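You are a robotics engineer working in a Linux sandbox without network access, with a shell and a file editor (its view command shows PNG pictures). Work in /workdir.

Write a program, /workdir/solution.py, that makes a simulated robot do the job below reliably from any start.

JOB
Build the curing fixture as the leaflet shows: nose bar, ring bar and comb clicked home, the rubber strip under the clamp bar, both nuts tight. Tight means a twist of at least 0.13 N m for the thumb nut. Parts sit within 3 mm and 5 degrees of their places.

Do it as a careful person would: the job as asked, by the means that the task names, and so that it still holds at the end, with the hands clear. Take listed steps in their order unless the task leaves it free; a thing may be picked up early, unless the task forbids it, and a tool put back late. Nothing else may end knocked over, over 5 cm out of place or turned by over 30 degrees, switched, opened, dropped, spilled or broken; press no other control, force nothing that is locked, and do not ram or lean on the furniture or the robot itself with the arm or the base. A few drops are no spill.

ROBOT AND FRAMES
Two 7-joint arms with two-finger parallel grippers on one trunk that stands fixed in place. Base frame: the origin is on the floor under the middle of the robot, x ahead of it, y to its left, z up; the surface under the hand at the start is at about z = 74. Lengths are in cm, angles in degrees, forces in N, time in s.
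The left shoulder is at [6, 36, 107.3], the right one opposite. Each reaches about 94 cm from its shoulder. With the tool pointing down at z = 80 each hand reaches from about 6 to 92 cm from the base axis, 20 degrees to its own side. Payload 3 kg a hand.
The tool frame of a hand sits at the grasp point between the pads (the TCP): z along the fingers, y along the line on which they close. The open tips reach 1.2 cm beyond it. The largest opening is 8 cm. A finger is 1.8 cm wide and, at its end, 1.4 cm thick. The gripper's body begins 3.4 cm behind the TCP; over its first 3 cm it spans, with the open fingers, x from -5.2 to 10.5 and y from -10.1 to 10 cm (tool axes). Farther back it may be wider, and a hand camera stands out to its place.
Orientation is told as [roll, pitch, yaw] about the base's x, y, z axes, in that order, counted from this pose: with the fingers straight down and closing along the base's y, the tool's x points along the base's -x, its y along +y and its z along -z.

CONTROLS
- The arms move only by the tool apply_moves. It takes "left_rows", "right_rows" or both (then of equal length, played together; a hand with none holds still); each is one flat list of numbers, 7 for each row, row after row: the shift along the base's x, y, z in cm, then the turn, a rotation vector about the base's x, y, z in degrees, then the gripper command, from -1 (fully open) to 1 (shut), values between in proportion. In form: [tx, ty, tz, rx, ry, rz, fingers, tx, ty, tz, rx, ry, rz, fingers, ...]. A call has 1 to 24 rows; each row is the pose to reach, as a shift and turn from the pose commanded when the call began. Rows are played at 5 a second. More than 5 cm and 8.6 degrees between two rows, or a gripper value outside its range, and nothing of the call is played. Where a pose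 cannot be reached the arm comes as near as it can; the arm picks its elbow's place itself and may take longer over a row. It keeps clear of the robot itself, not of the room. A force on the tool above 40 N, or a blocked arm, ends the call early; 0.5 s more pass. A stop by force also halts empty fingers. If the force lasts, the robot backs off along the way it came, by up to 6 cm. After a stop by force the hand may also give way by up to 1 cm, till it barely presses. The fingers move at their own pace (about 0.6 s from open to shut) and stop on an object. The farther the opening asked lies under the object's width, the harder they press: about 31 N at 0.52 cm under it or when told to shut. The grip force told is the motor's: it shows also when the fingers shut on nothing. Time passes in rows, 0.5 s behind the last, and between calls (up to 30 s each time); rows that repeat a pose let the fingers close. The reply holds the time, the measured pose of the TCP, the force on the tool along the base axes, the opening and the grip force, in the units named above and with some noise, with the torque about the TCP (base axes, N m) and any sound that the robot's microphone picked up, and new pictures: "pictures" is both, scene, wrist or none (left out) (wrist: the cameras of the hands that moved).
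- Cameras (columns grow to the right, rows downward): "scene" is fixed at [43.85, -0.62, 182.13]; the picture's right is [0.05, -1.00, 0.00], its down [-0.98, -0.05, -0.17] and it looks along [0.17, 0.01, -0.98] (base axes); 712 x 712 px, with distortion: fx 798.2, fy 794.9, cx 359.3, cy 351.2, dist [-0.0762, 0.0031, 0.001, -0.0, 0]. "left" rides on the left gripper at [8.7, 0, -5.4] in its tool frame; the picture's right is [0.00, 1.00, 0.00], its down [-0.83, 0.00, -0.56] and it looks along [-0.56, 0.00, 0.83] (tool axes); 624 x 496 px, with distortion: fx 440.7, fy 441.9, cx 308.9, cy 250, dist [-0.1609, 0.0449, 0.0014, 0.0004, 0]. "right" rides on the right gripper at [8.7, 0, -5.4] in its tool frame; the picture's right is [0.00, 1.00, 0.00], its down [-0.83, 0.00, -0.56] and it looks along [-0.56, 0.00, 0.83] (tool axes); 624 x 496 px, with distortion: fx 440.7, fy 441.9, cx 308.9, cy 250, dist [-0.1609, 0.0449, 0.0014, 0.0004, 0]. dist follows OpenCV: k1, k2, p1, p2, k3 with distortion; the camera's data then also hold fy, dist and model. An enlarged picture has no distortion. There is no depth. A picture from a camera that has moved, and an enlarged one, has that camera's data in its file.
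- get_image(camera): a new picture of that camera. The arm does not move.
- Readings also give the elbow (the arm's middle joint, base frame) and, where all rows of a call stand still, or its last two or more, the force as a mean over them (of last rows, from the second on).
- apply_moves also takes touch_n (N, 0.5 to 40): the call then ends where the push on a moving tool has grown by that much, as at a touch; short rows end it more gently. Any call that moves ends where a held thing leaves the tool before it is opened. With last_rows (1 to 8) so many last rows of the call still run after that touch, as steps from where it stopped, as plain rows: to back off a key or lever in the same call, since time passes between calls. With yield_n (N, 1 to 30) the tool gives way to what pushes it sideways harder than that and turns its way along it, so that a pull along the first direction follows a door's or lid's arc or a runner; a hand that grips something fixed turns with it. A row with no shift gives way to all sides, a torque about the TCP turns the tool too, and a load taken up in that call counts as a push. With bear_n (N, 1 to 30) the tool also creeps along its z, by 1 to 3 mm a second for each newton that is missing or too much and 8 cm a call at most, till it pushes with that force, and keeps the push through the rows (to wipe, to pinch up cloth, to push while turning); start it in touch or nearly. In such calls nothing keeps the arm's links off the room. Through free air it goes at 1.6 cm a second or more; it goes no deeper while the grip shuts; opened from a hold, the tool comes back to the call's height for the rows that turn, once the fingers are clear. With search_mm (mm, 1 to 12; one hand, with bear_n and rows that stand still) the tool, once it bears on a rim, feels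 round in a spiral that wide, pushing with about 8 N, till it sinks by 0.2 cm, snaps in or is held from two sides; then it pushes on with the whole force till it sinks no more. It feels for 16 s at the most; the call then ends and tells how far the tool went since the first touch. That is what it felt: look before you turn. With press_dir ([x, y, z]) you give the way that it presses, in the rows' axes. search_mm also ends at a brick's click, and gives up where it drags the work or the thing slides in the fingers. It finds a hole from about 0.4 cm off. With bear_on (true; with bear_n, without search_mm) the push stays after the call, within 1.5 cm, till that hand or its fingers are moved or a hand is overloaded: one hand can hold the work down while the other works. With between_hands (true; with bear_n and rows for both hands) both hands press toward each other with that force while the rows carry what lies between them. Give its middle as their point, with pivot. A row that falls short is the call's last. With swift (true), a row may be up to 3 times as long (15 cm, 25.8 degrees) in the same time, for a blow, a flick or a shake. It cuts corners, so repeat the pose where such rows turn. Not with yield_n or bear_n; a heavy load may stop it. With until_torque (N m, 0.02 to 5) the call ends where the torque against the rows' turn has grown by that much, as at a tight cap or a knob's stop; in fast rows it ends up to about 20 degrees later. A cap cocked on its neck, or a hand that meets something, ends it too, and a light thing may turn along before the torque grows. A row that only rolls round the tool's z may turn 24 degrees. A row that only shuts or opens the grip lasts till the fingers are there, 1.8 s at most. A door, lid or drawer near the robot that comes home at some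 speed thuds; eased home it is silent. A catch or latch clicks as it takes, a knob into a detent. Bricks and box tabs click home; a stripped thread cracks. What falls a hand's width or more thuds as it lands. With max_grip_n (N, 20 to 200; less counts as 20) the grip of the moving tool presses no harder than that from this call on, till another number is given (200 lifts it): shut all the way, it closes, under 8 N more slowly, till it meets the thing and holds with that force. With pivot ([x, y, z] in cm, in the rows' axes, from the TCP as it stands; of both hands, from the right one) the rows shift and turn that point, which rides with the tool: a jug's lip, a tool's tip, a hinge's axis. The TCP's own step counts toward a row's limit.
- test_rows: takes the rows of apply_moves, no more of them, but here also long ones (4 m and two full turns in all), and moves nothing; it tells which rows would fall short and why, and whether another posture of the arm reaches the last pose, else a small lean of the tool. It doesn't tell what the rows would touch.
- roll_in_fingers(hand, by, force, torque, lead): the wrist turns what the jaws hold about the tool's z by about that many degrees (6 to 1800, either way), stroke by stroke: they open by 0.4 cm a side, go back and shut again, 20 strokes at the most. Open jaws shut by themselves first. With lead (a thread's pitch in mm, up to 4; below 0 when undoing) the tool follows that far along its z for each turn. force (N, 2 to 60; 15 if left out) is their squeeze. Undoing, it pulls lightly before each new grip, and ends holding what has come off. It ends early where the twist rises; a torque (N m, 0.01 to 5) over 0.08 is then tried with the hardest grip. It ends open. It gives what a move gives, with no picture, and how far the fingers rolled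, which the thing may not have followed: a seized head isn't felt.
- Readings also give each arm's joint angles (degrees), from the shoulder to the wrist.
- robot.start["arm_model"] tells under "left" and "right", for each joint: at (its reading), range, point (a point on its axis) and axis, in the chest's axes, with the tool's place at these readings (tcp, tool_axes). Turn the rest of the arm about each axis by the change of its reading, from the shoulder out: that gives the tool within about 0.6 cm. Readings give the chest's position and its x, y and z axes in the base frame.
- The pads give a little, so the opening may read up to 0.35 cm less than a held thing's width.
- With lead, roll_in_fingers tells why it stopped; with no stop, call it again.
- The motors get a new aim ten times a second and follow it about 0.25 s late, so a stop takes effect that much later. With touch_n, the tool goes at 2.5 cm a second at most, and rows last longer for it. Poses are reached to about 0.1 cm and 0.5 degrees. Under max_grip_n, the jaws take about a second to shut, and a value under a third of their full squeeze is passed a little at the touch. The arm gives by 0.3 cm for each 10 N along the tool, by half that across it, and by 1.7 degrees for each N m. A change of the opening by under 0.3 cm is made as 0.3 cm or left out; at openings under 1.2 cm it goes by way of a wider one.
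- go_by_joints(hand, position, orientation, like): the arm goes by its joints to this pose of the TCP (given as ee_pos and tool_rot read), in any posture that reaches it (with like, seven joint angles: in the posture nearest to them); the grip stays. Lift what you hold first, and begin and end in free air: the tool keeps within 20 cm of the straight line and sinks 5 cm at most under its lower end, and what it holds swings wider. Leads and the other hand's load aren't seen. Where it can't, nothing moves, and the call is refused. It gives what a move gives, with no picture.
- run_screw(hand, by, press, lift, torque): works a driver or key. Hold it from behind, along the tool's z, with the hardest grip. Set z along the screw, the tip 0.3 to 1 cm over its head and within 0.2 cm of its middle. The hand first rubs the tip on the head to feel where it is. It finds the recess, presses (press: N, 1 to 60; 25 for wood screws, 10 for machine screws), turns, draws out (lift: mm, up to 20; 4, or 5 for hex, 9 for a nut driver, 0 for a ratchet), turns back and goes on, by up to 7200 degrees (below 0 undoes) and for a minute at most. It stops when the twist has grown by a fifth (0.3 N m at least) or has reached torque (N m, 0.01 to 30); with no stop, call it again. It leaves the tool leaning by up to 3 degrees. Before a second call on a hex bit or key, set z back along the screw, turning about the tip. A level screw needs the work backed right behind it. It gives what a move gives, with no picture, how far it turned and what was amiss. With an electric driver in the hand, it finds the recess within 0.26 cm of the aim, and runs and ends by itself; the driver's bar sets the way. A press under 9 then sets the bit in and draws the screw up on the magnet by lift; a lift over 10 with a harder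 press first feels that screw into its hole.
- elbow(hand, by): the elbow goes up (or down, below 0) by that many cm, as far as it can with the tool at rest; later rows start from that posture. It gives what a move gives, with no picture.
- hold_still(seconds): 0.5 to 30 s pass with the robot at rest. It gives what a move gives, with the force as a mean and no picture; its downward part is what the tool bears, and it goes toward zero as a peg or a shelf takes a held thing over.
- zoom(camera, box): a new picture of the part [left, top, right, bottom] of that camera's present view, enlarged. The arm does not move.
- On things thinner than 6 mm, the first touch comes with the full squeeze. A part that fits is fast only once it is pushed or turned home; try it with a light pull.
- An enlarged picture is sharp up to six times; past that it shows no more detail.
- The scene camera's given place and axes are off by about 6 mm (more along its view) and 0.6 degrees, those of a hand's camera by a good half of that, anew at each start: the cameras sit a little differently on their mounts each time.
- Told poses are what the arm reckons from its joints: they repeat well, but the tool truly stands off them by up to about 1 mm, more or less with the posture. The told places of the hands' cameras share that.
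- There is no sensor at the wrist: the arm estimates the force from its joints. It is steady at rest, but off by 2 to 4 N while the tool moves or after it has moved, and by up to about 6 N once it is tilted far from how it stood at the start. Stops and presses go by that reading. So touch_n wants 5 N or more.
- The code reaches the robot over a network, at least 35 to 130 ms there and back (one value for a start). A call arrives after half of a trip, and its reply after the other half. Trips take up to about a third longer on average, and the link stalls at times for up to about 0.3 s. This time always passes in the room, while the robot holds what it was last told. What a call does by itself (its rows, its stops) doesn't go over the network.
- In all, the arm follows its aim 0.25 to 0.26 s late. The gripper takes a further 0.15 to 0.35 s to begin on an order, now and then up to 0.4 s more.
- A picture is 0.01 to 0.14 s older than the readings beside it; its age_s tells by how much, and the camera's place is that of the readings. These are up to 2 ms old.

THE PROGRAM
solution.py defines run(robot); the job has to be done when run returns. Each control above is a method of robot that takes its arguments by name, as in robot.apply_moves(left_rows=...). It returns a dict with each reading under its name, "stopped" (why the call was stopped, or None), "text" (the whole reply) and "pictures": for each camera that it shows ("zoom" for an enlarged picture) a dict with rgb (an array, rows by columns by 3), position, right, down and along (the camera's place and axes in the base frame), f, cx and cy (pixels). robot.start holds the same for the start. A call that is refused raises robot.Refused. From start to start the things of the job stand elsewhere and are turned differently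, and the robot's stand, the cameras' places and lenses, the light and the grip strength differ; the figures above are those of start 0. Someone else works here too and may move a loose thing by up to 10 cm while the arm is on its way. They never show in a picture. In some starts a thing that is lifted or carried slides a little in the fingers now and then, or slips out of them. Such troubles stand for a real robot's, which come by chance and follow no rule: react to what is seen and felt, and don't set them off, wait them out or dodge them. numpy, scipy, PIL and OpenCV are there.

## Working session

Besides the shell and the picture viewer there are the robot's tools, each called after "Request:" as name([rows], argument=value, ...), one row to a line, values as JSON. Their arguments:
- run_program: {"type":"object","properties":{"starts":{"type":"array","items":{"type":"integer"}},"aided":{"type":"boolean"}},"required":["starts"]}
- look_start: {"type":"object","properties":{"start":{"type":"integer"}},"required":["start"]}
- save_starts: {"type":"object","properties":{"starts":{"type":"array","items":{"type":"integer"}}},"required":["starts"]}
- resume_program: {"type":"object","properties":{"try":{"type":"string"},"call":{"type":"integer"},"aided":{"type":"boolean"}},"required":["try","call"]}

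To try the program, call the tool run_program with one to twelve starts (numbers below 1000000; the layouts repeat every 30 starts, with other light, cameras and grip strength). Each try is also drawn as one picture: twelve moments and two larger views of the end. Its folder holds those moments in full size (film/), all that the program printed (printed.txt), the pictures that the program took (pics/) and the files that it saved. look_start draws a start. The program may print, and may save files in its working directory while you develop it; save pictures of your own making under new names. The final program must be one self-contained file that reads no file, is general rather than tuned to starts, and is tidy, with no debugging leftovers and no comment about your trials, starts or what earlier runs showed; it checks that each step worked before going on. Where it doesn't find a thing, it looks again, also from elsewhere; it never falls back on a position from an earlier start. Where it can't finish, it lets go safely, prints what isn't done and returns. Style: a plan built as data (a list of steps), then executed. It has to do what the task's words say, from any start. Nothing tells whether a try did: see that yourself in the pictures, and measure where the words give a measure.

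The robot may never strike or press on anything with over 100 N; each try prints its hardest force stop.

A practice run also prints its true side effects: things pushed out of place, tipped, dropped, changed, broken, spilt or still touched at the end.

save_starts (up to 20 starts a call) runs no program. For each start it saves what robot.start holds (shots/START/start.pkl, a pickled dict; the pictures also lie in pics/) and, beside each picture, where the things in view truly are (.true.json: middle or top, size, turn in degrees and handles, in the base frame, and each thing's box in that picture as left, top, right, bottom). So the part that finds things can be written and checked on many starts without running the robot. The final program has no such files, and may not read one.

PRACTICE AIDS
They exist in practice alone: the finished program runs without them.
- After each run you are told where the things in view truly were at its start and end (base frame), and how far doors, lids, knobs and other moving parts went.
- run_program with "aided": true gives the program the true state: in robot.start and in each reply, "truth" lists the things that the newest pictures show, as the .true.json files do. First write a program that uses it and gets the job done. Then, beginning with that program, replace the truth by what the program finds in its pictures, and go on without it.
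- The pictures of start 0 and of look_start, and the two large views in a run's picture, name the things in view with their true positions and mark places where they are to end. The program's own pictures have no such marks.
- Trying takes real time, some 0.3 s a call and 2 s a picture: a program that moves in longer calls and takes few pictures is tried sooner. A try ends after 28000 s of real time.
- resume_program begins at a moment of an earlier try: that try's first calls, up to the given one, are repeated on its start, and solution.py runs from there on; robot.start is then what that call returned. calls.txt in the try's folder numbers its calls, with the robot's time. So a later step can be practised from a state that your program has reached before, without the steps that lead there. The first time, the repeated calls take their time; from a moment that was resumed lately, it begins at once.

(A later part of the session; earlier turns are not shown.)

```bash
cd /workdir && cat src/a_geom.py src/b_shapes.py src/c_vision.py
```

```text
"""Builds the curing fixture of the leaflet with two arms and their hand cameras."""
import itertools
from dataclasses import dataclass, field, replace

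import cv2
import numpy as np
from scipy import ndimage
from scipy.optimize import least_squares
from scipy.spatial.transform import Rotation


class Trouble(Exception):
    """Something did not turn out as the step expected."""


# ---------------------------------------------------------------- poses (4 x 4, cm, degrees)


def shift(x=0.0, y=0.0, z=0.0):
    pose = np.eye(4)
    pose[:3, 3] = x, y, z
    return pose


def turn(x=0.0, y=0.0, z=0.0):
    """The pose that turns by this rotation vector."""
    pose = np.eye(4)
    pose[:3, :3] = cv2.Rodrigues(np.radians([x, y, z]).astype(float))[0]
    return pose


def nudge(six):
    """The pose made of a shift (first three numbers) and a rotation vector (last three)."""
    return shift(*six[:3]) @ turn(*six[3:])


def inverse(pose):
    back = np.eye(4)
    back[:3, :3] = pose[:3, :3].T
    back[:3, 3] = -pose[:3, :3].T @ pose[:3, 3]
    return back


def carry(pose, points):
    return np.asarray(points, float) @ pose[:3, :3].T + pose[:3, 3]


def rotation_vector(pose):
    return Rotation.from_matrix(pose[:3, :3]).as_rotvec(degrees=True)


def offset(a, b):
    """The six numbers that nudge pose a onto pose b."""
    step = inverse(a) @ b
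    return np.r_[step[:3, 3], rotation_vector(step)]


def difference(a, b):
    """Distance and angle between two poses."""
    six = offset(a, b)
    return np.linalg.norm(six[:3]), np.linalg.norm(six[3:])


def apart(a, b):
    """Distance between two poses, seen from above."""
    return np.linalg.norm((a - b)[:2, 3])


def heading(pose):
    """Direction of the pose's x axis, seen from above."""
    return np.degrees(np.arctan2(pose[1, 0], pose[0, 0]))


def at_height(pose, z):
    return shift(z=z - pose[2, 3]) @ pose


def level(pose, z):
    return shift(pose[0, 3], pose[1, 3], z) @ turn(z=heading(pose))


def unit(vectors):
    vectors = np.asarray(vectors, float)
    return vectors / np.maximum(np.linalg.norm(vectors, axis=-1, keepdims=True), 1e-9)


def wrap(angle, period=360.0):
    return (angle + period / 2) % period - period / 2


def corners(pose, half):
    return carry(pose, np.array(list(itertools.product((-1, 1), repeat=3))) * half)


def box_points(low, high, step):
    """Points all over the surface of a box."""
    axes = [np.linspace(a, b, 1 + int(np.ceil((b - a) / step))) for a, b in zip(low, high)]
    points = np.array(list(itertools.product(*axes)))
    return points[(np.isclose(points, low) | np.isclose(points, high)).any(1)]


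DOWN = turn(y=180)      # the tool with its fingers straight down and closing along y


# ---------------------------------------------------------------- the kit, as the leaflet draws it

BENCH = 74.0            # height of the bench top
PLATE_HEIGHT = 2.7      # of the plate's face over the bench
STUD_HEIGHT = 2.44      # over the plate's face, like the next two
PIN_HEIGHT = 0.73
POCKET_HEIGHT = 0.62
POCKET_WIDTH = 1.76
POCKET_Y = -1.4
THREAD_PITCH = 0.08
GREY = (0.18, 0.09, 0.35)   # a colour: log of red over green, of blue over green and of brightness, less the bench's


class Shape:
    """Edge points to look for in pictures, and boxes that hide what lies behind them."""

    def __init__(self):
        self.points, self.tangents = np.zeros((0, 3)), np.zeros((0, 3))
        self.radii = np.zeros(0)        # not 0 on a rod, whose edge lies this far to the side
        self.solids = []

    def add(self, points, tangents, radius=0.0):
        self.points = np.vstack([self.points, points])
        self.tangents = np.vstack([self.tangents, unit(np.broadcast_to(tangents, np.shape(points)))])
        self.radii = np.r_[self.radii, np.full(len(points), radius)]

    def line(self, a, b, radius=0.0, step=0.2):
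        a, b = np.array(a, float), np.array(b, float)
        count = max(1, round(np.linalg.norm(b - a) / step))
        self.add(a + np.outer((np.arange(count) + 0.5) / count, b - a), b - a, radius)

    def rectangle(self, half_x, low_y, high_y, z):
        for x in (-half_x, half_x):
            self.line((x, low_y, z), (x, high_y, z), step=0.12)
        for y in (low_y, high_y):
            self.line((-half_x, y, z), (half_x, y, z))

    def circle(self, x, y, z, radius, count):
        angle = np.linspace(0, 2 * np.pi, count, endpoint=False)
        c, s = np.cos(angle), np.sin(angle)
        self.add(np.c_[x + radius * c, y + radius * s, np.full(count, z)], np.c_[-s, c, np.zeros(count)])

    def rod(self, x, y, low, high, radius):
        for side in (-radius, radius):
            self.line((x, y, low), (x, y, high), side, step=0.12)

    def solid(self, low, high):
        self.solids.append((shift(*np.add(low, high) / 2), np.subtract(high, low) / 2))

    def placed_solids(self, pose, grow=0.0):
        return [(pose @ place, half + grow) for place, half in self.solids]

    def joined(self, other, pose):
        """A new shape: this one with the other one added at the pose."""
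        shape = Shape()
        shape.points = np.vstack([self.points, carry(pose, other.points)])
        shape.tangents = np.vstack([self.tangents, other.tangents @ pose[:3, :3].T])
        shape.radii = np.r_[self.radii, other.radii]
        shape.solids = self.solids + other.placed_solids(pose)
        return shape


def plate_shape():
    """Origin in the middle of the face; x along the bars, y toward the nose bar's pins."""
    shape = Shape()
    for z in (0, -0.7):
        shape.line((-5.0, -6.19, z), (5.0, -6.19, z))
        shape.line((-4.4, 6.19, z), (4.4, 6.19, z))
        for s in (-1, 1):
            shape.line((5.49 * s, -5.7, z), (5.49 * s, -0.1, z))
            shape.line((5.49 * s, 0, z), (4.89 * s, 1.2, z))
            shape.line((4.89 * s, 1.3, z), (4.89 * s, 5.7, z))
    for s in (-1, 1):
        for x, y in ((4.0, 4.8), (2.7, 1.6)):
            shape.rod(s * x, y, 0.08, 0.5, 0.25)
            shape.circle(s * x, y, PIN_HEIGHT, 0.155, 10)
            shape.solid((s * x - 0.12, y - 0.12, 0), (s * x + 0.12, y + 0.12, PIN_HEIGHT))
        shape.rod(4.2 * s, -4.7, 0.1, STUD_HEIGHT - 0.3, 0.255)
        shape.circle(4.2 * s, -4.7, STUD_HEIGHT, 0.15, 10)
        shape.solid((4.2 * s - 0.15, -4.85, 0), (4.2 * s + 0.15, -4.55, STUD_HEIGHT))
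    front, back = POCKET_Y - POCKET_WIDTH / 2, POCKET_Y + POCKET_WIDTH / 2
    for z in (0, POCKET_HEIGHT):
        shape.rectangle(4.63, front, back, z)
    shape.solid((-5.49, -6.19, -0.7), (5.49, 0, 0))
    shape.solid((-4.89, -6.19, -0.7), (4.89, 6.19, 0))
    for s in (-1, 1):
        shape.solid((-4.63, POCKET_Y + 0.78 * s - 0.1, 0), (4.63, POCKET_Y + 0.78 * s + 0.1, POCKET_HEIGHT))
        shape.solid((4.53 * s - 0.1, front, 0), (4.53 * s + 0.1, back, POCKET_HEIGHT))
    return shape


def bar_shape(size, hole_x, hole_radius):
    half = np.array(size) / 2 - 0.01
    shape = Shape()
    for z in (-half[2], half[2]):
        shape.rectangle(half[0], -half[1], half[1], z)
        for s in (-1, 1):
            shape.circle(s * hole_x, 0, z, hole_radius, 20)
    for sx, sy in itertools.product((-1, 1), repeat=2):
        shape.line(half * (sx, sy, -1), half * (sx, sy, 1), step=0.15)
    shape.solid(-half, half)
    return shape


def comb_shape():
    """Teeth along +z."""
    shape = Shape()
    for s in (-1, 1):
        shape.line((-4.2, 0.52 * s, -0.87), (4.2, 0.52 * s, -0.87))
        for x, z in ((4.27, -0.87), (4.3, 0.4)):
            shape.line((x * s, -0.45, z), (x * s, 0.45, z), step=0.12)
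        for x in (-4.3, 4.3):
            shape.line((x, 0.54 * s, -0.8), (x, 0.54 * s, 0.4), step=0.12)
    for x in np.arange(-8, 9) * 0.526:
        for s in (-1, 1):
            shape.line((x + 0.085 * s, -0.45, 0.88), (x + 0.085 * s, 0.45, 0.88), step=0.45)
            for y in (-0.54, 0.54):
                shape.line((x + 0.1 * s, y, 0.45), (x + 0.1 * s, y, 0.8))
    shape.solid((-4.3, -0.54, -0.87), (4.3, 0.54, 0.87))
    return shape


def nut_shape():
    """Its thread along z."""
    shape = Shape()
    for z in (-0.7, 0.7):
        shape.circle(0, 0, z, 0.277, 24)
    shape.circle(0, 0, 0.7, 0.92, 48)
    shape.rod(0, 0, -0.5, 0.5, 0.94)
    shape.solid((-0.64, -0.64, -0.7), (0.64, 0.64, 0.7))
    return shape


@dataclass(eq=False)
class Kind:
    """A kind of part: origin in its middle, x along it, z up when it is built in."""
    name: str
    size: tuple
    shape: Shape
    colour: tuple
    rolls: tuple            # the turns about x in which it can lie and look different
    grip_height: float      # of the finger tips over its foot
    striped: bool = False   # on its upper face
    count: int = 1


def bar(name, size, hole_x, colour, grip_height=0.25, striped=False):
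    return Kind(name, size, bar_shape(size, hole_x, 0.29), colour, (0, 90), grip_height, striped)


NOSE_BAR = bar("nose bar", (9.3, 2.0, 0.9), 4.0, GREY, striped=True)
RING_BAR = bar("ring bar", (8.04, 1.22, 0.9), 2.7, (0.33, -0.61, 0.0), 0.5, striped=True)
STRIP = bar("rubber strip", (10.4, 1.62, 0.8), 4.2, (0.68, -0.31, 0.0))
CLAMP_BAR = bar("clamp bar", (10.4, 1.6, 0.8), 4.2, (-0.17, 0.54, -0.16))
COMB = Kind("comb", (8.6, 1.1, 1.8), comb_shape(), GREY, (0, 90, -90, 180), 0.85)
NUT = Kind("thumb nut", (1.88, 1.88, 1.4), nut_shape(), GREY, (0, 90), 0.55, count=2)
PLATE = Kind("plate", (11.0, 12.4, 2 * PLATE_HEIGHT), plate_shape(), (0.38, 0.14, -0.3), (0,), PLATE_HEIGHT + 0.15)
KINDS = (PLATE, NOSE_BAR, RING_BAR, COMB, STRIP, CLAMP_BAR, NUT)


@dataclass(eq=False)
class Thing:
    """A part somewhere; it lies rolled about the x axis of its pose."""
    kind: Kind
    pose: np.ndarray
    roll: int = 0
    score: float = 0.0      # how well a picture bore it out
    mounted: list = field(default_factory=list)     # of the plate: the seats that have their parts
    sure: bool = True       # False where it may have moved since it was seen
    fallen: bool = False    # found by its colour alone, and perhaps askew on other things
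    in_view: tuple = ()     # of a load: its pose in the camera's frame, and how the camera saw it at that pose

    @property
    def size(self):
        return np.abs(turn(x=self.roll)[:3, :3]) @ self.kind.size

    @property
    def round(self):
        return self.kind is NUT and self.roll % 180 == 0

    @property
    def on_rim(self):
        return self.kind is NUT and not self.round

    @property
    def width(self):
        """Where the fingers take it; they take the plate by the comb's pocket."""
        across = level(self.pose, 0)[:3, 1] @ self.pose[:3, :3]
        return {PLATE: POCKET_WIDTH, NUT: NUT.size[0]}.get(self.kind, np.abs(across) @ self.size)

    @property
    def resting_height(self):
        return BENCH + self.size[2] / 2

    @property
    def shape(self):
        shape = Shape().joined(self.kind.shape, turn(x=self.roll))
        for seat in self.mounted:
            shape = shape.joined(seat.kind.shape, seat.pose(seat.foot))
        return shape

    def pieces(self):
        """The boxes that it takes up, each (colour, pose, half size)."""
        if self.kind is not PLATE:
            return [(self.kind.colour, self.pose, self.size / 2)]
        own = [(PLATE.colour if half[1] > 2 else GREY, pose, half if half.max() > 2 or half[1] > 0.5 else np.r_[0.26, 0.26, half[2]])
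               for pose, half in PLATE.shape.placed_solids(self.pose)]
        return own + [(seat.kind.colour, self.pose @ seat.pose(seat.foot), np.divide(seat.kind.size, 2))
                      for seat in self.mounted]


@dataclass(frozen=True)
class Seat:
    """A part's place on the plate."""
    kind: Kind
    x: float
    y: float
    foot: float     # height of the part's foot over the plate's face when it is home
    laid: float     # the same when it has only been laid on
    mouth: float    # height of the pins, studs or pocket that take it
    drop: float = 0.0   # it is let go this much higher, where the fingers have room to open

    def pose(self, foot):
        return shift(self.x, self.y, foot + self.kind.size[2] / 2)


NOSE_SEAT = Seat(NOSE_BAR, 0, 4.8, 0.07, 0.2, PIN_HEIGHT)
RING_SEAT = Seat(RING_BAR, 0, 1.6, 0.07, 0.2, PIN_HEIGHT, drop=0.33)
COMB_SEAT = Seat(COMB, 0, POCKET_Y, 0.07, 0.2, POCKET_HEIGHT)
STRIP_SEAT = Seat(STRIP, 0, -4.7, 0.0, 0.0, STUD_HEIGHT)
CLAMP_SEAT = Seat(CLAMP_BAR, 0, -4.7, 0.8, 0.8, STUD_HEIGHT)
NUT_SEATS = [Seat(NUT, x, -4.7, 1.66, 2.12, STUD_HEIGHT) for x in (-4.2, 4.2)]
CLICK_SEATS = [NOSE_SEAT, RING_SEAT, COMB_SEAT]


# ---------------------------------------------------------------- pictures and edge fitting


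class View:
    """A picture with its camera; `mount` corrects the told place of the camera."""

    def __init__(self, picture, mount, fingers=()):
        self.fingers = list(fingers)    # solids that stand in the view
        self.rgb = np.asarray(picture["rgb"])
        self.told = shift(*picture["position"])
        axes = np.array([picture["right"], picture["down"], picture["along"]], float).T
        self.told[:3, :3] = Rotation.from_matrix(axes).as_matrix()
        self.pose = self.told @ mount
        self.focal = np.array([picture["f"], picture.get("fy", picture["f"])], float)
        self.centre = np.array([picture["cx"], picture["cy"]], float)
        self.dist = np.array(picture.get("dist", np.zeros(5)), float)
        self.size = np.array(self.rgb.shape[1::-1])
        self._smooth = {}

    def pixels(self, local):
        """Pixels of points given in the camera's frame."""
        depth = np.maximum(local[..., 2], 1e-3)
        x, y = local[..., 0] / depth, local[..., 1] / depth
        if self.dist.any():
            k1, k2, p1, p2, k3 = self.dist
            r2 = np.minimum(x * x + y * y, 1.5)
            gain = 1 + r2 * (k1 + r2 * (k2 + r2 * k3))
            x, y = (x * gain + 2 * p1 * x * y + p2 * (r2 + 2 * x * x),
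                    y * gain + p1 * (r2 + 2 * y * y) + 2 * p2 * x * y)
        return np.stack([x, y], -1) * self.focal + self.centre

    def project(self, points):
        return self.pixels(carry(inverse(self.pose), points))

    def inside(self, pixels, margin=0):
        return np.all((pixels >= margin) & (pixels <= self.size - 1 - margin), axis=-1)

    def smooth(self, blur):
        """Log brightness and two colour ratios: a shadow changes little but the first."""
        blur = round(max(blur, 0.8) * 4) / 4
        if blur not in self._smooth:
            r, g, b = np.moveaxis(np.log(cv2.GaussianBlur(self.rgb.astype(np.float32), (0, 0), blur) + 30), -1, 0)
            self._smooth[blur] = np.dstack([(r + g + b) / 3, 2.5 * (r - g), 1.2 * (b - (r + g) / 2)])
        return self._smooth[blur]

    def colours(self):
        """Log of red over green, of blue over green and of brightness."""
        r, g, b = np.moveaxis(np.log(cv2.GaussianBlur(self.rgb.astype(np.float32), (0, 0), 1.2) + 12), -1, 0)
        return np.dstack([r - g, b - g, (r + g + b) / 3])

    def depths(self, solids):
        """For each pixel of an enlarged picture, the depth at which it meets the first of the solids."""
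        pixels = np.indices(self.size).T.reshape(-1, 2)
        ways = np.c_[(pixels - self.centre) / self.focal, np.ones(len(pixels))] @ self.pose[:3, :3].T
        return np.minimum(first_hits(self.pose[:3, 3], ways, solids), 1000).reshape(self.size[::-1]).astype(np.float32)


def sample(image, pixels):
    flat = pixels.reshape(-1, 2).astype(np.float32)
    count = len(flat)
    flat = np.vstack([flat, np.zeros((-count % 1024, 2), np.float32)]).reshape(-1, 1024, 2)
    values = cv2.remap(image, flat, None, cv2.INTER_LINEAR, borderMode=cv2.BORDER_REPLICATE)
    return values.reshape(-1, *image.shape[2:])[:count].reshape(*pixels.shape[:-1], *image.shape[2:])


def first_hits(eye, ways, solids):
    """After how many lengths each way from the eye meets the first of the solids, each (pose, half size)."""
    hits = np.full(len(ways), np.inf)
    for pose, half in solids:
        start, way = carry(inverse(pose), eye)[:, None], pose[:3, :3].T @ ways.T
        way[np.abs(way) < 1e-9] = 1e-9
        a, b = (-half[:, None] - start) / way, (half[:, None] - start) / way
        near, far = np.minimum(a, b).max(0), np.maximum(a, b).min(0)
        hits = np.where((near < far) & (far > 0), np.minimum(hits, near), hits)
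    return hits


def hidden(eye, points, solids):
    return first_hits(eye, points - eye, solids) < 1


def visible_edges(view, shape, pose, blockers=()):
    """Edge points that the view should show, with their tangents, in the shape's frame."""
    eye = carry(inverse(pose), view.pose[:3, 3])
    points = shape.points + shape.radii[:, None] * unit(np.cross(shape.tangents, eye - shape.points))
    keep = view.inside(view.project(carry(pose, points)), 4) & (carry(inverse(view.pose) @ pose, points)[:, 2] > 1)
    keep &= np.abs(np.sum(unit(points - eye) * shape.tangents, 1)) < 0.96
    keep &= ~hidden(eye, points, shape.placed_solids(np.eye(4), -0.03))
    keep &= ~hidden(view.pose[:3, 3], carry(pose, points), view.fingers + list(blockers))
    return points[keep], shape.tangents[keep]


def edge_normals(view, local, local_tangents):
    pixels = view.pixels(local)
    along = unit(view.pixels(local + 0.01 * local_tangents) - pixels)
    return pixels, np.stack([-along[..., 1], along[..., 0]], -1)


@dataclass
class Matches:
    """Edge points of a shape and the picture's edges that were found beside them."""
    view: View
    points: np.ndarray
    normals: np.ndarray
    targets: np.ndarray
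    found: np.ndarray
    scale: np.ndarray       # pixels a cm

    def misses(self, pose, camera=None):
        """How far, in cm, each point lies from its edge."""
        local = carry(inverse(self.view.pose if camera is None else camera) @ pose, self.points)
        return (np.sum(self.view.pixels(local) * self.normals, 1) - self.targets) / self.scale


def match_edges(view, shape, pose, reach, blockers=()):
    """Looks across each visible edge point, up to `reach` cm, for the picture's edge."""
    points, tangents = visible_edges(view, shape, pose, blockers)
    if not len(points):
        return None
    to_camera = inverse(view.pose) @ pose
    local = carry(to_camera, points)
    pixels, normals = edge_normals(view, local, tangents @ to_camera[:3, :3].T)
    scale = view.focal[0] / local[:, 2]
    blur = max(1.0, 0.015 * np.median(scale))
    span = np.maximum(reach * scale, 2.0)
    steps = np.arange(-np.ceil(span.max()) - 2, np.ceil(span.max()) + 3)
    along = normals[:, ::-1] * [1, -1]
    lines = pixels[:, None] + steps[:, None] * normals[:, None]
    profile = sum(sample(view.smooth(blur), lines + k * blur * along[:, None]) for k in (-2, -1, 0, 1, 2)) / 5
    slope = np.linalg.norm(profile[:, 2:] - profile[:, :-2], axis=2) * blur
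    left, mid, right = slope[:, :-2], slope[:, 1:-1], slope[:, 2:]
    offset = steps[2:-2] + 0.5 * (left - right) / np.minimum(left - 2 * mid + right, -1e-9)
    peak = (mid >= left) & (mid > right) & (mid > 0.045) & (np.abs(steps[2:-2]) <= span[:, None])
    worth = np.where(peak, np.sqrt(mid) * np.exp(-np.minimum((offset / span[:, None]) ** 2, 9)), 0)
    best = worth.argmax(1)
    rows = np.arange(len(points))
    found = worth[rows, best] > 0
    targets = np.sum(pixels * normals, 1) + np.where(found, offset[rows, best], 0)
    return Matches(view, points, normals, targets, found, scale)


def adjust(match, misses, spread, start=None, reaches=(0.25, 0.15, 0.08, 0.05)):
    """Robust least squares over parameters whose prior spread is given (0 keeps one fixed).

    match(x, reach) gives a list of Matches; misses(x, matches) their misses in cm.
    """
    spread = np.asarray(spread, float)
    free = np.flatnonzero(spread)
    x = np.zeros(len(spread)) if start is None else np.array(start, float)
    for reach in reaches:
        matches = match(x, reach)
        found = np.concatenate([m.found for m in matches] + [np.zeros(0, bool)])
        if found.sum() < 8:
            break
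        for _ in range(4):
            miss = misses(x, matches)
            slopes = np.stack([(misses(x + 1e-3 * np.eye(len(x))[i], matches) - miss) / 1e-3 for i in free], 1)
            weight = found / (1 + (miss / (0.3 * reach)) ** 2) ** 2 / 0.04 ** 2
            normal = slopes.T @ (slopes * weight[:, None]) + np.diag(spread[free] ** -2.0)
            x[free] -= np.linalg.solve(normal, slopes.T @ (weight * miss) + x[free] / spread[free] ** 2)
    return x


def fit_pose(views, shape, pose, spread, blockers=(), reaches=(0.25, 0.15, 0.08, 0.05)):
    """Moves the shape, about its own axes, onto the edges in the views."""
    def match(x, reach):
        return [m for v in views if (m := match_edges(v, shape, pose @ nudge(x), reach, blockers))]

    def misses(x, matches):
        moved = pose @ nudge(x)
        return np.concatenate([m.misses(moved) for m in matches])

    return pose @ nudge(adjust(match, misses, spread, reaches=reaches))


def support(views, shape, pose, blockers=(), within=0.045):
    """The share of the visible edge points that lie on an edge of the pictures."""
    hits = [m.found & (np.abs(m.misses(pose)) < np.maximum(within, 1.4 / m.scale))
            for v in views if (m := match_edges(v, shape, pose, within, blockers))]
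    hits = np.concatenate(hits + [np.zeros(0, bool)])
    return hits.sum() / max(len(hits), 20)


def search_pose(view, shape, pose, nudges, grain, blockers=()):
    """Of the nudged poses, the one whose edges meet the most contrast within about `grain` cm."""
    points, tangents = visible_edges(view, shape, pose, blockers)
    if len(points) < 8:
        return pose
    every = max(1, len(points) // 160)
    points, tangents = points[::every], tangents[::every]
    to_camera = inverse(view.pose) @ pose
    blur = max(1.0, 0.6 * grain * view.focal[0] / np.median(carry(to_camera, points)[:, 2]))
    image = view.smooth(blur)
    nudges = np.asarray(nudges, float)
    scores = []
    for batch in np.array_split(nudges, 1 + len(nudges) // 1000):
        axes = to_camera[:3, :3] @ Rotation.from_rotvec(batch[:, 3:], degrees=True).as_matrix()
        local = points @ axes.transpose(0, 2, 1) + carry(to_camera, batch[:, :3])[:, None]
        pixels, normals = edge_normals(view, local, tangents @ axes.transpose(0, 2, 1))
        step = np.linalg.norm(sample(image, pixels + blur * normals) - sample(image, pixels - blur * normals), axis=2)
        scores.append(np.mean(step / (step + 0.2) * view.inside(pixels), 1))
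    return pose @ nudge(nudges[np.concatenate(scores).argmax()])


def grid(x=(0, 1), y=(0, 1), z=(0, 1), roll=(0, 1), pitch=(0, 1), yaw=(0, 1)):
    """All nudges within each (range, step)."""
    axes = [np.arange(-round(span / step), round(span / step) + 1) * step for span, step in (x, y, z, roll, pitch, yaw)]
    return np.array(list(itertools.product(*axes)))
```

```bash
cd /workdir && cat src/d_bench.py
```

```text
# ---------------------------------------------------------------- the bench, as a map

CELL = 0.2
MAP_CORNER = np.array([22.0, -66.0])
MAP_SIZE = (420, 660)
GROUND = np.dstack([MAP_CORNER + CELL * np.moveaxis(np.indices(MAP_SIZE), 0, -1), np.full(MAP_SIZE, BENCH + 0.4)])
LEAFLET_SLOPE, LEAFLET_HEIGHT = 2.75, 28.0  # it is a tent that leans away from the robot
CLUTTER_HEIGHT = 6.5                        # taken for all other things that are no part of the job


def cells(points):
    """Row and column of the map under each point."""
    index = np.rint((np.asarray(points)[..., :2] - MAP_CORNER) / CELL).astype(int)
    return tuple(np.moveaxis(np.clip(index, 0, np.subtract(MAP_SIZE, 1)), -1, 0))


def distance_to(mask):
    return CELL * cv2.distanceTransform((~mask).astype(np.uint8), cv2.DIST_L2, cv2.DIST_MASK_PRECISE)


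def grown(mask, radius):
    return distance_to(mask) <= radius + CELL / 4


def thicker_than(mask, width):
    return grown(~grown(~mask, width / 2), width / 2)


def widened(heights, margin):
    size = 2 * round(margin / CELL) + 1
    return cv2.dilate(heights.astype(np.float32), cv2.getStructuringElement(cv2.MORPH_ELLIPSE, (size, size)))


def footprint(pose, half):
    mask = np.zeros(MAP_SIZE, np.uint8)
    outline = cv2.convexHull(np.int32(np.c_[cells(corners(pose, half))[::-1]]))
    return cv2.fillConvexPoly(mask, outline, 1).astype(bool)


def stacked(heights, things, margin=0.45):
    """The heights with these things on them, each with a margin round it."""
    heights = heights.copy()
    for thing in things:
        for _, pose, half in thing.pieces():
            mask = footprint(pose, half + [margin, margin, 0])
            heights[mask] = np.maximum(heights[mask], corners(pose, half)[:, 2].max())
    return heights


def patches(mask):
    labels, count = ndimage.label(mask)
    return (labels == k for k in range(1, count + 1))


def fit_plate(view, plate, span):
    """The plate's pose in a view whose camera may be a centimetre off its told place."""
    shape, pose = plate.shape, plate.pose
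    pose = search_pose(view, shape, pose, grid(x=(span, 0.3), y=(span, 0.3), z=(1.2, 0.6), yaw=(6, 3)), 0.3)
    pose = search_pose(view, shape, pose, grid(x=(0.6, 0.12), y=(0.6, 0.12), z=(0.75, 0.25), yaw=(2, 1)), 0.12)
    return fit_pose([view], shape, pose, [1, 1, 1, 0.5, 0.5, 3])


def fit_resting(view, thing, span, blockers=()):
    """Where a thing that rests on the bench lies, within `span` of its pose, and how well the view bears that out."""
    shape, swing = thing.shape, 0 if thing.round else 3

    def starts():
        rough = search_pose(view, shape, thing.pose, grid(x=(span, 0.15), y=(span, 0.15), yaw=(2 * swing, 2)), 0.12, blockers)
        yield rough
        if thing.kind is PLATE:
            yield fit_plate(view, thing, span)
        else:       # teeth and stripes let a fit catch beside the true place
            yield from (rough @ shift(along) for along in (0.25, -0.25, 0.5, -0.5))

    score, pose = -1.0, None
    for start in starts():
        fit = fit_pose([view], shape, start, [1, 1, 0.3, 0.2, 0.2, swing], blockers)
        score, pose = max((score, pose), (support([view], shape, fit, blockers), fit), key=lambda pair: pair[0])
        if score > (0.75 if thing.kind is PLATE else 0.92):
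            break
    sight = (pose - view.pose)[:3, 3]
    rested = shift(*sight * (thing.resting_height - pose[2, 3]) / sight[2]) @ pose
    return level(rested, thing.resting_height), score


def fit_mount(views, seen, plate):
    """The plate's pose and the camera's correction that make all views agree; `seen` is the plate in each."""
    shape = plate.shape

    def placed(x):
        return plate.pose @ shift(x[0], x[1]) @ turn(z=x[2])

    def disagreement(x):
        return np.concatenate([offset(placed(x), view.told @ nudge(x[3:]) @ pose) * [1, 1, 0.5, 0.1, 0.1, 0.3]
                               for view, pose in zip(views, seen)] + [0.03 * x[3:]])

    def match(x, reach):
        for view in views:
            view.pose = view.told @ nudge(x[3:])
        return [m for view in views if (m := match_edges(view, shape, placed(x), reach))]

    def misses(x, matches):
        return np.concatenate([m.misses(placed(x), m.view.told @ nudge(x[3:])) for m in matches])

    rough = least_squares(disagreement, np.zeros(9))
    if np.abs(rough.fun).max() > 0.4:
        raise Trouble("the views of the plate do not agree")
    x = adjust(match, misses, [5, 5, 5, 0.6, 0.6, 0.6, 0.4, 0.4, 0.4], rough.x, (0.15, 0.08, 0.05))
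    return placed(x), nudge(x[3:])


def stripe_contrast(view, size, pose):
    """How much the brightness ripples along the middle of a bar's upper face."""
    along = np.arange(-2.0, 2.0, 0.02)
    points = carry(pose, np.c_[along, 0 * along, 0 * along + size[2] / 2])
    brightness = sample(view.smooth(1), view.project(points))[:, 0]
    return np.median(np.abs(brightness - ndimage.uniform_filter1d(brightness, 25)))


def guesses(view, points, tint, kinds, mounted):
    """The things whose size and tint, counted from grey, would make this patch of the map."""
    middle, sides, angle = cv2.minAreaRect(points.astype(np.float32))
    angle += 90 * (sides[1] > sides[0])
    eye = view.pose[:3, 3]
    for kind, roll in ((kind, roll) for kind in kinds for roll in kind.rolls):
        thing = Thing(kind, np.eye(4), roll)
        scale = (eye[2] - thing.resting_height) / (eye[2] - GROUND[0, 0, 2])
        excess = np.sort(sides) * scale - np.sort(thing.size[:2])
        own = np.subtract(kind.colour, GREY)[:2]
        strength = np.clip(tint @ own / max(own @ own, 1e-6), 0.1, 1.6)
        off_colour = 0 if kind is PLATE else np.linalg.norm(tint - strength * own)
        if excess.min() < -0.8 or excess.max() > 1.0 + 0.6 * thing.size[2] or off_colour > 0.22:
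            continue
        x, y = eye[:2] + (middle - eye[:2]) * scale
        for extra in (0, 90, 180, 270) if kind is PLATE else (0, 90) if kind is NUT and roll else (0,):
            pose = shift(x, y, thing.resting_height) @ turn(z=angle + extra)
            yield Thing(kind, pose, roll, -off_colour / 2, mounted if kind is PLATE else [])


def identify(view, candidates):
    """The candidate that an enlarged view bears out best, if any is."""
    for thing in candidates:
        thing.pose, score = fit_resting(view, thing, 1.2 if thing.kind is PLATE else 0.75)
        thing.score += score
    return max((thing for thing in candidates if thing.score > 0.5), key=lambda thing: thing.score, default=None)


def colour_votes(view, kind, known, points, ground):
    """For each point, from -1 to 1: whether the view shows the kind's colour there; 0 where known things are in the way.

    `ground` is points of the bare bench, whose colour the others are counted from.
    """
    colours, pixels = view.colours(), view.project(ground)
    colours -= np.median(sample(colours, pixels[view.inside(pixels)]), 0)
    distances = {colour: np.linalg.norm((colours - colour) * (1, 1, 0.2), axis=2)
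                 for colour in {(0, 0, 0), *(each.colour for each in KINDS)}}
    own = distances.pop(kind.colour)
    votes = np.clip((np.min(list(distances.values()), 0) - own) / 0.06, -1, 1).astype(np.float32)
    pieces = [piece for thing in known for piece in thing.pieces()]
    depths = view.depths([(pose, half) for _, pose, half in pieces] + [(pose, half + 0.4) for pose, half in view.fingers])
    alike = view.depths([(pose, half + 0.1) for colour, pose, half in pieces if colour == kind.colour])
    votes[(votes > 0) & (alike < depths)] = 0
    local = carry(inverse(view.pose), points)
    pixels = view.pixels(local)
    return sample(votes, pixels) * (view.inside(pixels) & (local[..., 2] < sample(depths, pixels) + 0.1))


def fit_votes(kind, votes, corner, heights):
    """The part that best fills the cubes that were voted for, lying any way on what is under it."""
    half = np.divide(kind.size, 2) - 0.05
    points = box_points(-half, half, 0.4 if kind is NUT else 0.6)
    if kind is NUT:
        points[:, :2] *= half[0] / np.maximum(np.linalg.norm(points[:, :2], axis=1, keepdims=True), half[0])

    def scores(trials):
        axes = Rotation.from_euler("xyz", trials[:, 3:], degrees=True).as_matrix()
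        placed = points @ axes.transpose(0, 2, 1) + trials[:, None, :3]
        index = np.clip(np.rint((placed - corner) / CELL).astype(int), 0, np.subtract(votes.shape, 1))
        hover = np.min(placed[..., 2] - heights[cells(placed)], 1)
        return votes[tuple(np.moveaxis(index, -1, 0))].mean(1) - 0.25 * np.maximum(0, hover - 0.1)

    random = np.random.default_rng(0)
    seeds = np.argsort(ndimage.uniform_filter(votes, 4), axis=None)[-3000:]
    middles = corner + CELL * np.c_[np.unravel_index(random.choice(seeds, 15000), votes.shape)]
    tilt = 0 if kind is NUT else 1
    trials = np.c_[middles, random.uniform(-90, 90, 15000), random.normal(0, 15 * tilt, 15000), random.uniform(0, 180, 15000)]
    for spread in np.geomspace(1, 0.08, 14):
        best = trials[np.argsort(scores(trials))[-60:]]
        steps = random.normal(0, spread * np.array([0.5, 0.5, 0.3, 25, 5 * tilt, 6 if tilt else 25]), (3000, 6))
        trials = np.vstack([best, np.repeat(best, 50, 0) + steps])
    x, y, z, roll, pitch, yaw = best[-1]
    pose = shift(x, y, z) @ turn(z=yaw) @ turn(y=pitch) @ turn(x=wrap(roll, 90))
    return Thing(kind, pose, round(roll / 90) % 2 * 90, scores(best[-1:])[0], fallen=True)


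class Bench:
    """Where the top was seen bare, and which things of the job lie on it."""

    def __init__(self):
        self.seen = np.zeros(MAP_SIZE, bool)
        self.bare = np.zeros(MAP_SIZE, bool)
        self.own_tint = {}      # of the top, by camera
        self.plate = None
        self.mounted = []       # the seats that have their parts
        self.parts = []         # the loose ones

    def study(self, view, camera, enlarge):
        """Takes in a wide view; enlarge(points) gives a closer picture of what is not known yet."""
        pixels = view.project(GROUND)
        seen = view.inside(pixels, 3)
        seen[seen] = ~hidden(view.pose[:3, 3], GROUND[seen], [(pose, half + 0.8) for pose, half in view.fingers])
        tint = sample(view.colours(), pixels)[..., :2]
        if camera not in self.own_tint:
            self.own_tint[camera] = np.median(tint[seen & (np.abs(GROUND[..., 0] - 54) < 18)], 0)
        tint -= self.own_tint[camera]
        covered = ndimage.binary_fill_holes(seen & (np.linalg.norm(tint, axis=2) > 0.09))
        self.seen |= seen
        self.bare |= seen & ~covered
        gone = seen & ~grown(covered, 0.8)
        self.parts = [part for part in self.parts if not gone[cells(part.pose[:3, 3])]]

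        large = thicker_than(covered, 4.4)
        small = thicker_than(covered & ~grown(large, 0.2), 0.6)
        rim = grown(~seen, 0.4)
        for mask, kinds in ((large, KINDS[:1]), (small, KINDS[1:])):
            for patch in patches(mask):
                if patch.sum() < 30 or (patch & rim).any() or (mask is small and self.plate_hides(view, GROUND[patch])):
                    continue
                colour = np.median(tint[patch], 0) - GREY[:2]
                candidates = list(guesses(view, GROUND[patch][:, :2], colour, kinds, self.mounted))
                if candidates and not any(map(self.knows, candidates)):
                    thing = identify(enlarge(corners(candidates[0].pose, candidates[0].size / 2 + 2)), candidates)
                    if thing:
                        self.note(thing)

    def plate_hides(self, view, points):
        """Whether what the view shows at these points is a piece of the plate or of what is built onto it."""
        pieces = self.plate.pieces() if self.plate and self.plate.sure else []
        return hidden(view.pose[:3, 3], points, [(pose, half + 0.3) for _, pose, half in pieces]).mean() > 0.5

    def trace(self, views, kind, x, y):
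        """Takes in enlarged views from several sides, to find a part that lies on or against other things."""
        corner = np.array([x - 13, y - 13, BENCH - 2 * CELL])
        cubes = corner + CELL * np.moveaxis(np.indices((131, 131, 45)), 0, -1)
        known = [thing for thing in self.things() if thing.sure]
        ground = cubes[:, :, 2][self.bare[cells(cubes[:, :, 2])]]
        foreign = thicker_than(~self.bare, 4.0)
        votes = np.zeros(cubes.shape[:3])
        for view in views:
            eye, vote = view.pose[:3, 3], colour_votes(view, kind, known, cubes, ground)
            behind = eye + (cubes - eye) * (eye[2] - BENCH) / (eye[2] - cubes[..., 2:])
            votes += np.where(grown(foreign, 1.0)[cells(behind)], np.minimum(vote, 0), vote) / len(views)
        votes[foreign[cells(cubes[:, :, 2])]] = -1
        votes[[0, -1]] = votes[:, [0, -1]] = votes[..., [0, 1, -1]] = -1
        thing = fit_votes(kind, votes, corner, stacked(np.full(MAP_SIZE, BENCH), known, 0))
        if thing.score > 0.2:
            self.note(thing)

    def knows(self, thing):
        return any(known.kind is thing.kind and known.sure and apart(known.pose, thing.pose) < 1.2
                   and (thing.kind is NUT or abs(wrap(heading(known.pose) - heading(thing.pose), 180)) < 8)
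                   for known in self.things())

    def note(self, thing):
        if thing.kind is PLATE:
            self.plate = thing
        else:
            self.parts = [part for part in self.parts if apart(part.pose, thing.pose) > 1.5] + [thing]
            for surplus in sorted(self.of_kind(thing.kind), key=lambda part: part.sure)[:-thing.kind.count]:
                self.parts.remove(surplus)
        if thing.sure and not thing.fallen:
            self.bare |= footprint(thing.pose, thing.size / 2 + (2.5 if thing.kind is PLATE else 1.2))

    def remove(self, thing):
        if thing is self.plate:
            self.plate = None
        else:
            self.parts.remove(thing)

    def things(self):
        return self.parts + ([self.plate] if self.plate else [])

    def others(self, thing):
        return [each for each in self.things() if each is not thing]

    def of_kind(self, kind):
        return [thing for thing in self.things() if thing.kind is kind]

    def surroundings(self):
        """How high all that is no part of the job stands over each cell, with a margin round it."""
        past_edge = np.maximum.accumulate(self.bare, axis=0) | (GROUND[..., 0] > 48)
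        other = thicker_than(self.seen & ~self.bare, 1.0) & past_edge & (GROUND[..., 0] > 40)
        large = thicker_than(other, 7.5) & (GROUND[..., 0] > 68)
        large = ndimage.binary_propagation(large, mask=other & grown(large, 6.0))
        depth = CELL * np.cumsum(np.maximum.accumulate(large, axis=0), axis=0)
        height = np.where(depth > 0, np.minimum(LEAFLET_SLOPE * depth, LEAFLET_HEIGHT), CLUTTER_HEIGHT * other)
        return BENCH + widened(height, 1.4)

    def heights(self):
        return stacked(self.surroundings(), self.things())

    def unsafe(self):
        """The cells that are not known to be bench top."""
        return thicker_than(~self.bare, 1.0)

    def room(self, things):
        """How far each cell lies from these things and all else but bare bench, and how far from what is tall."""
        heights = stacked(self.surroundings(), things)
        return distance_to(self.unsafe() | (heights > BENCH + 0.1)), distance_to(heights > BENCH + CLUTTER_HEIGHT + 0.5)
```

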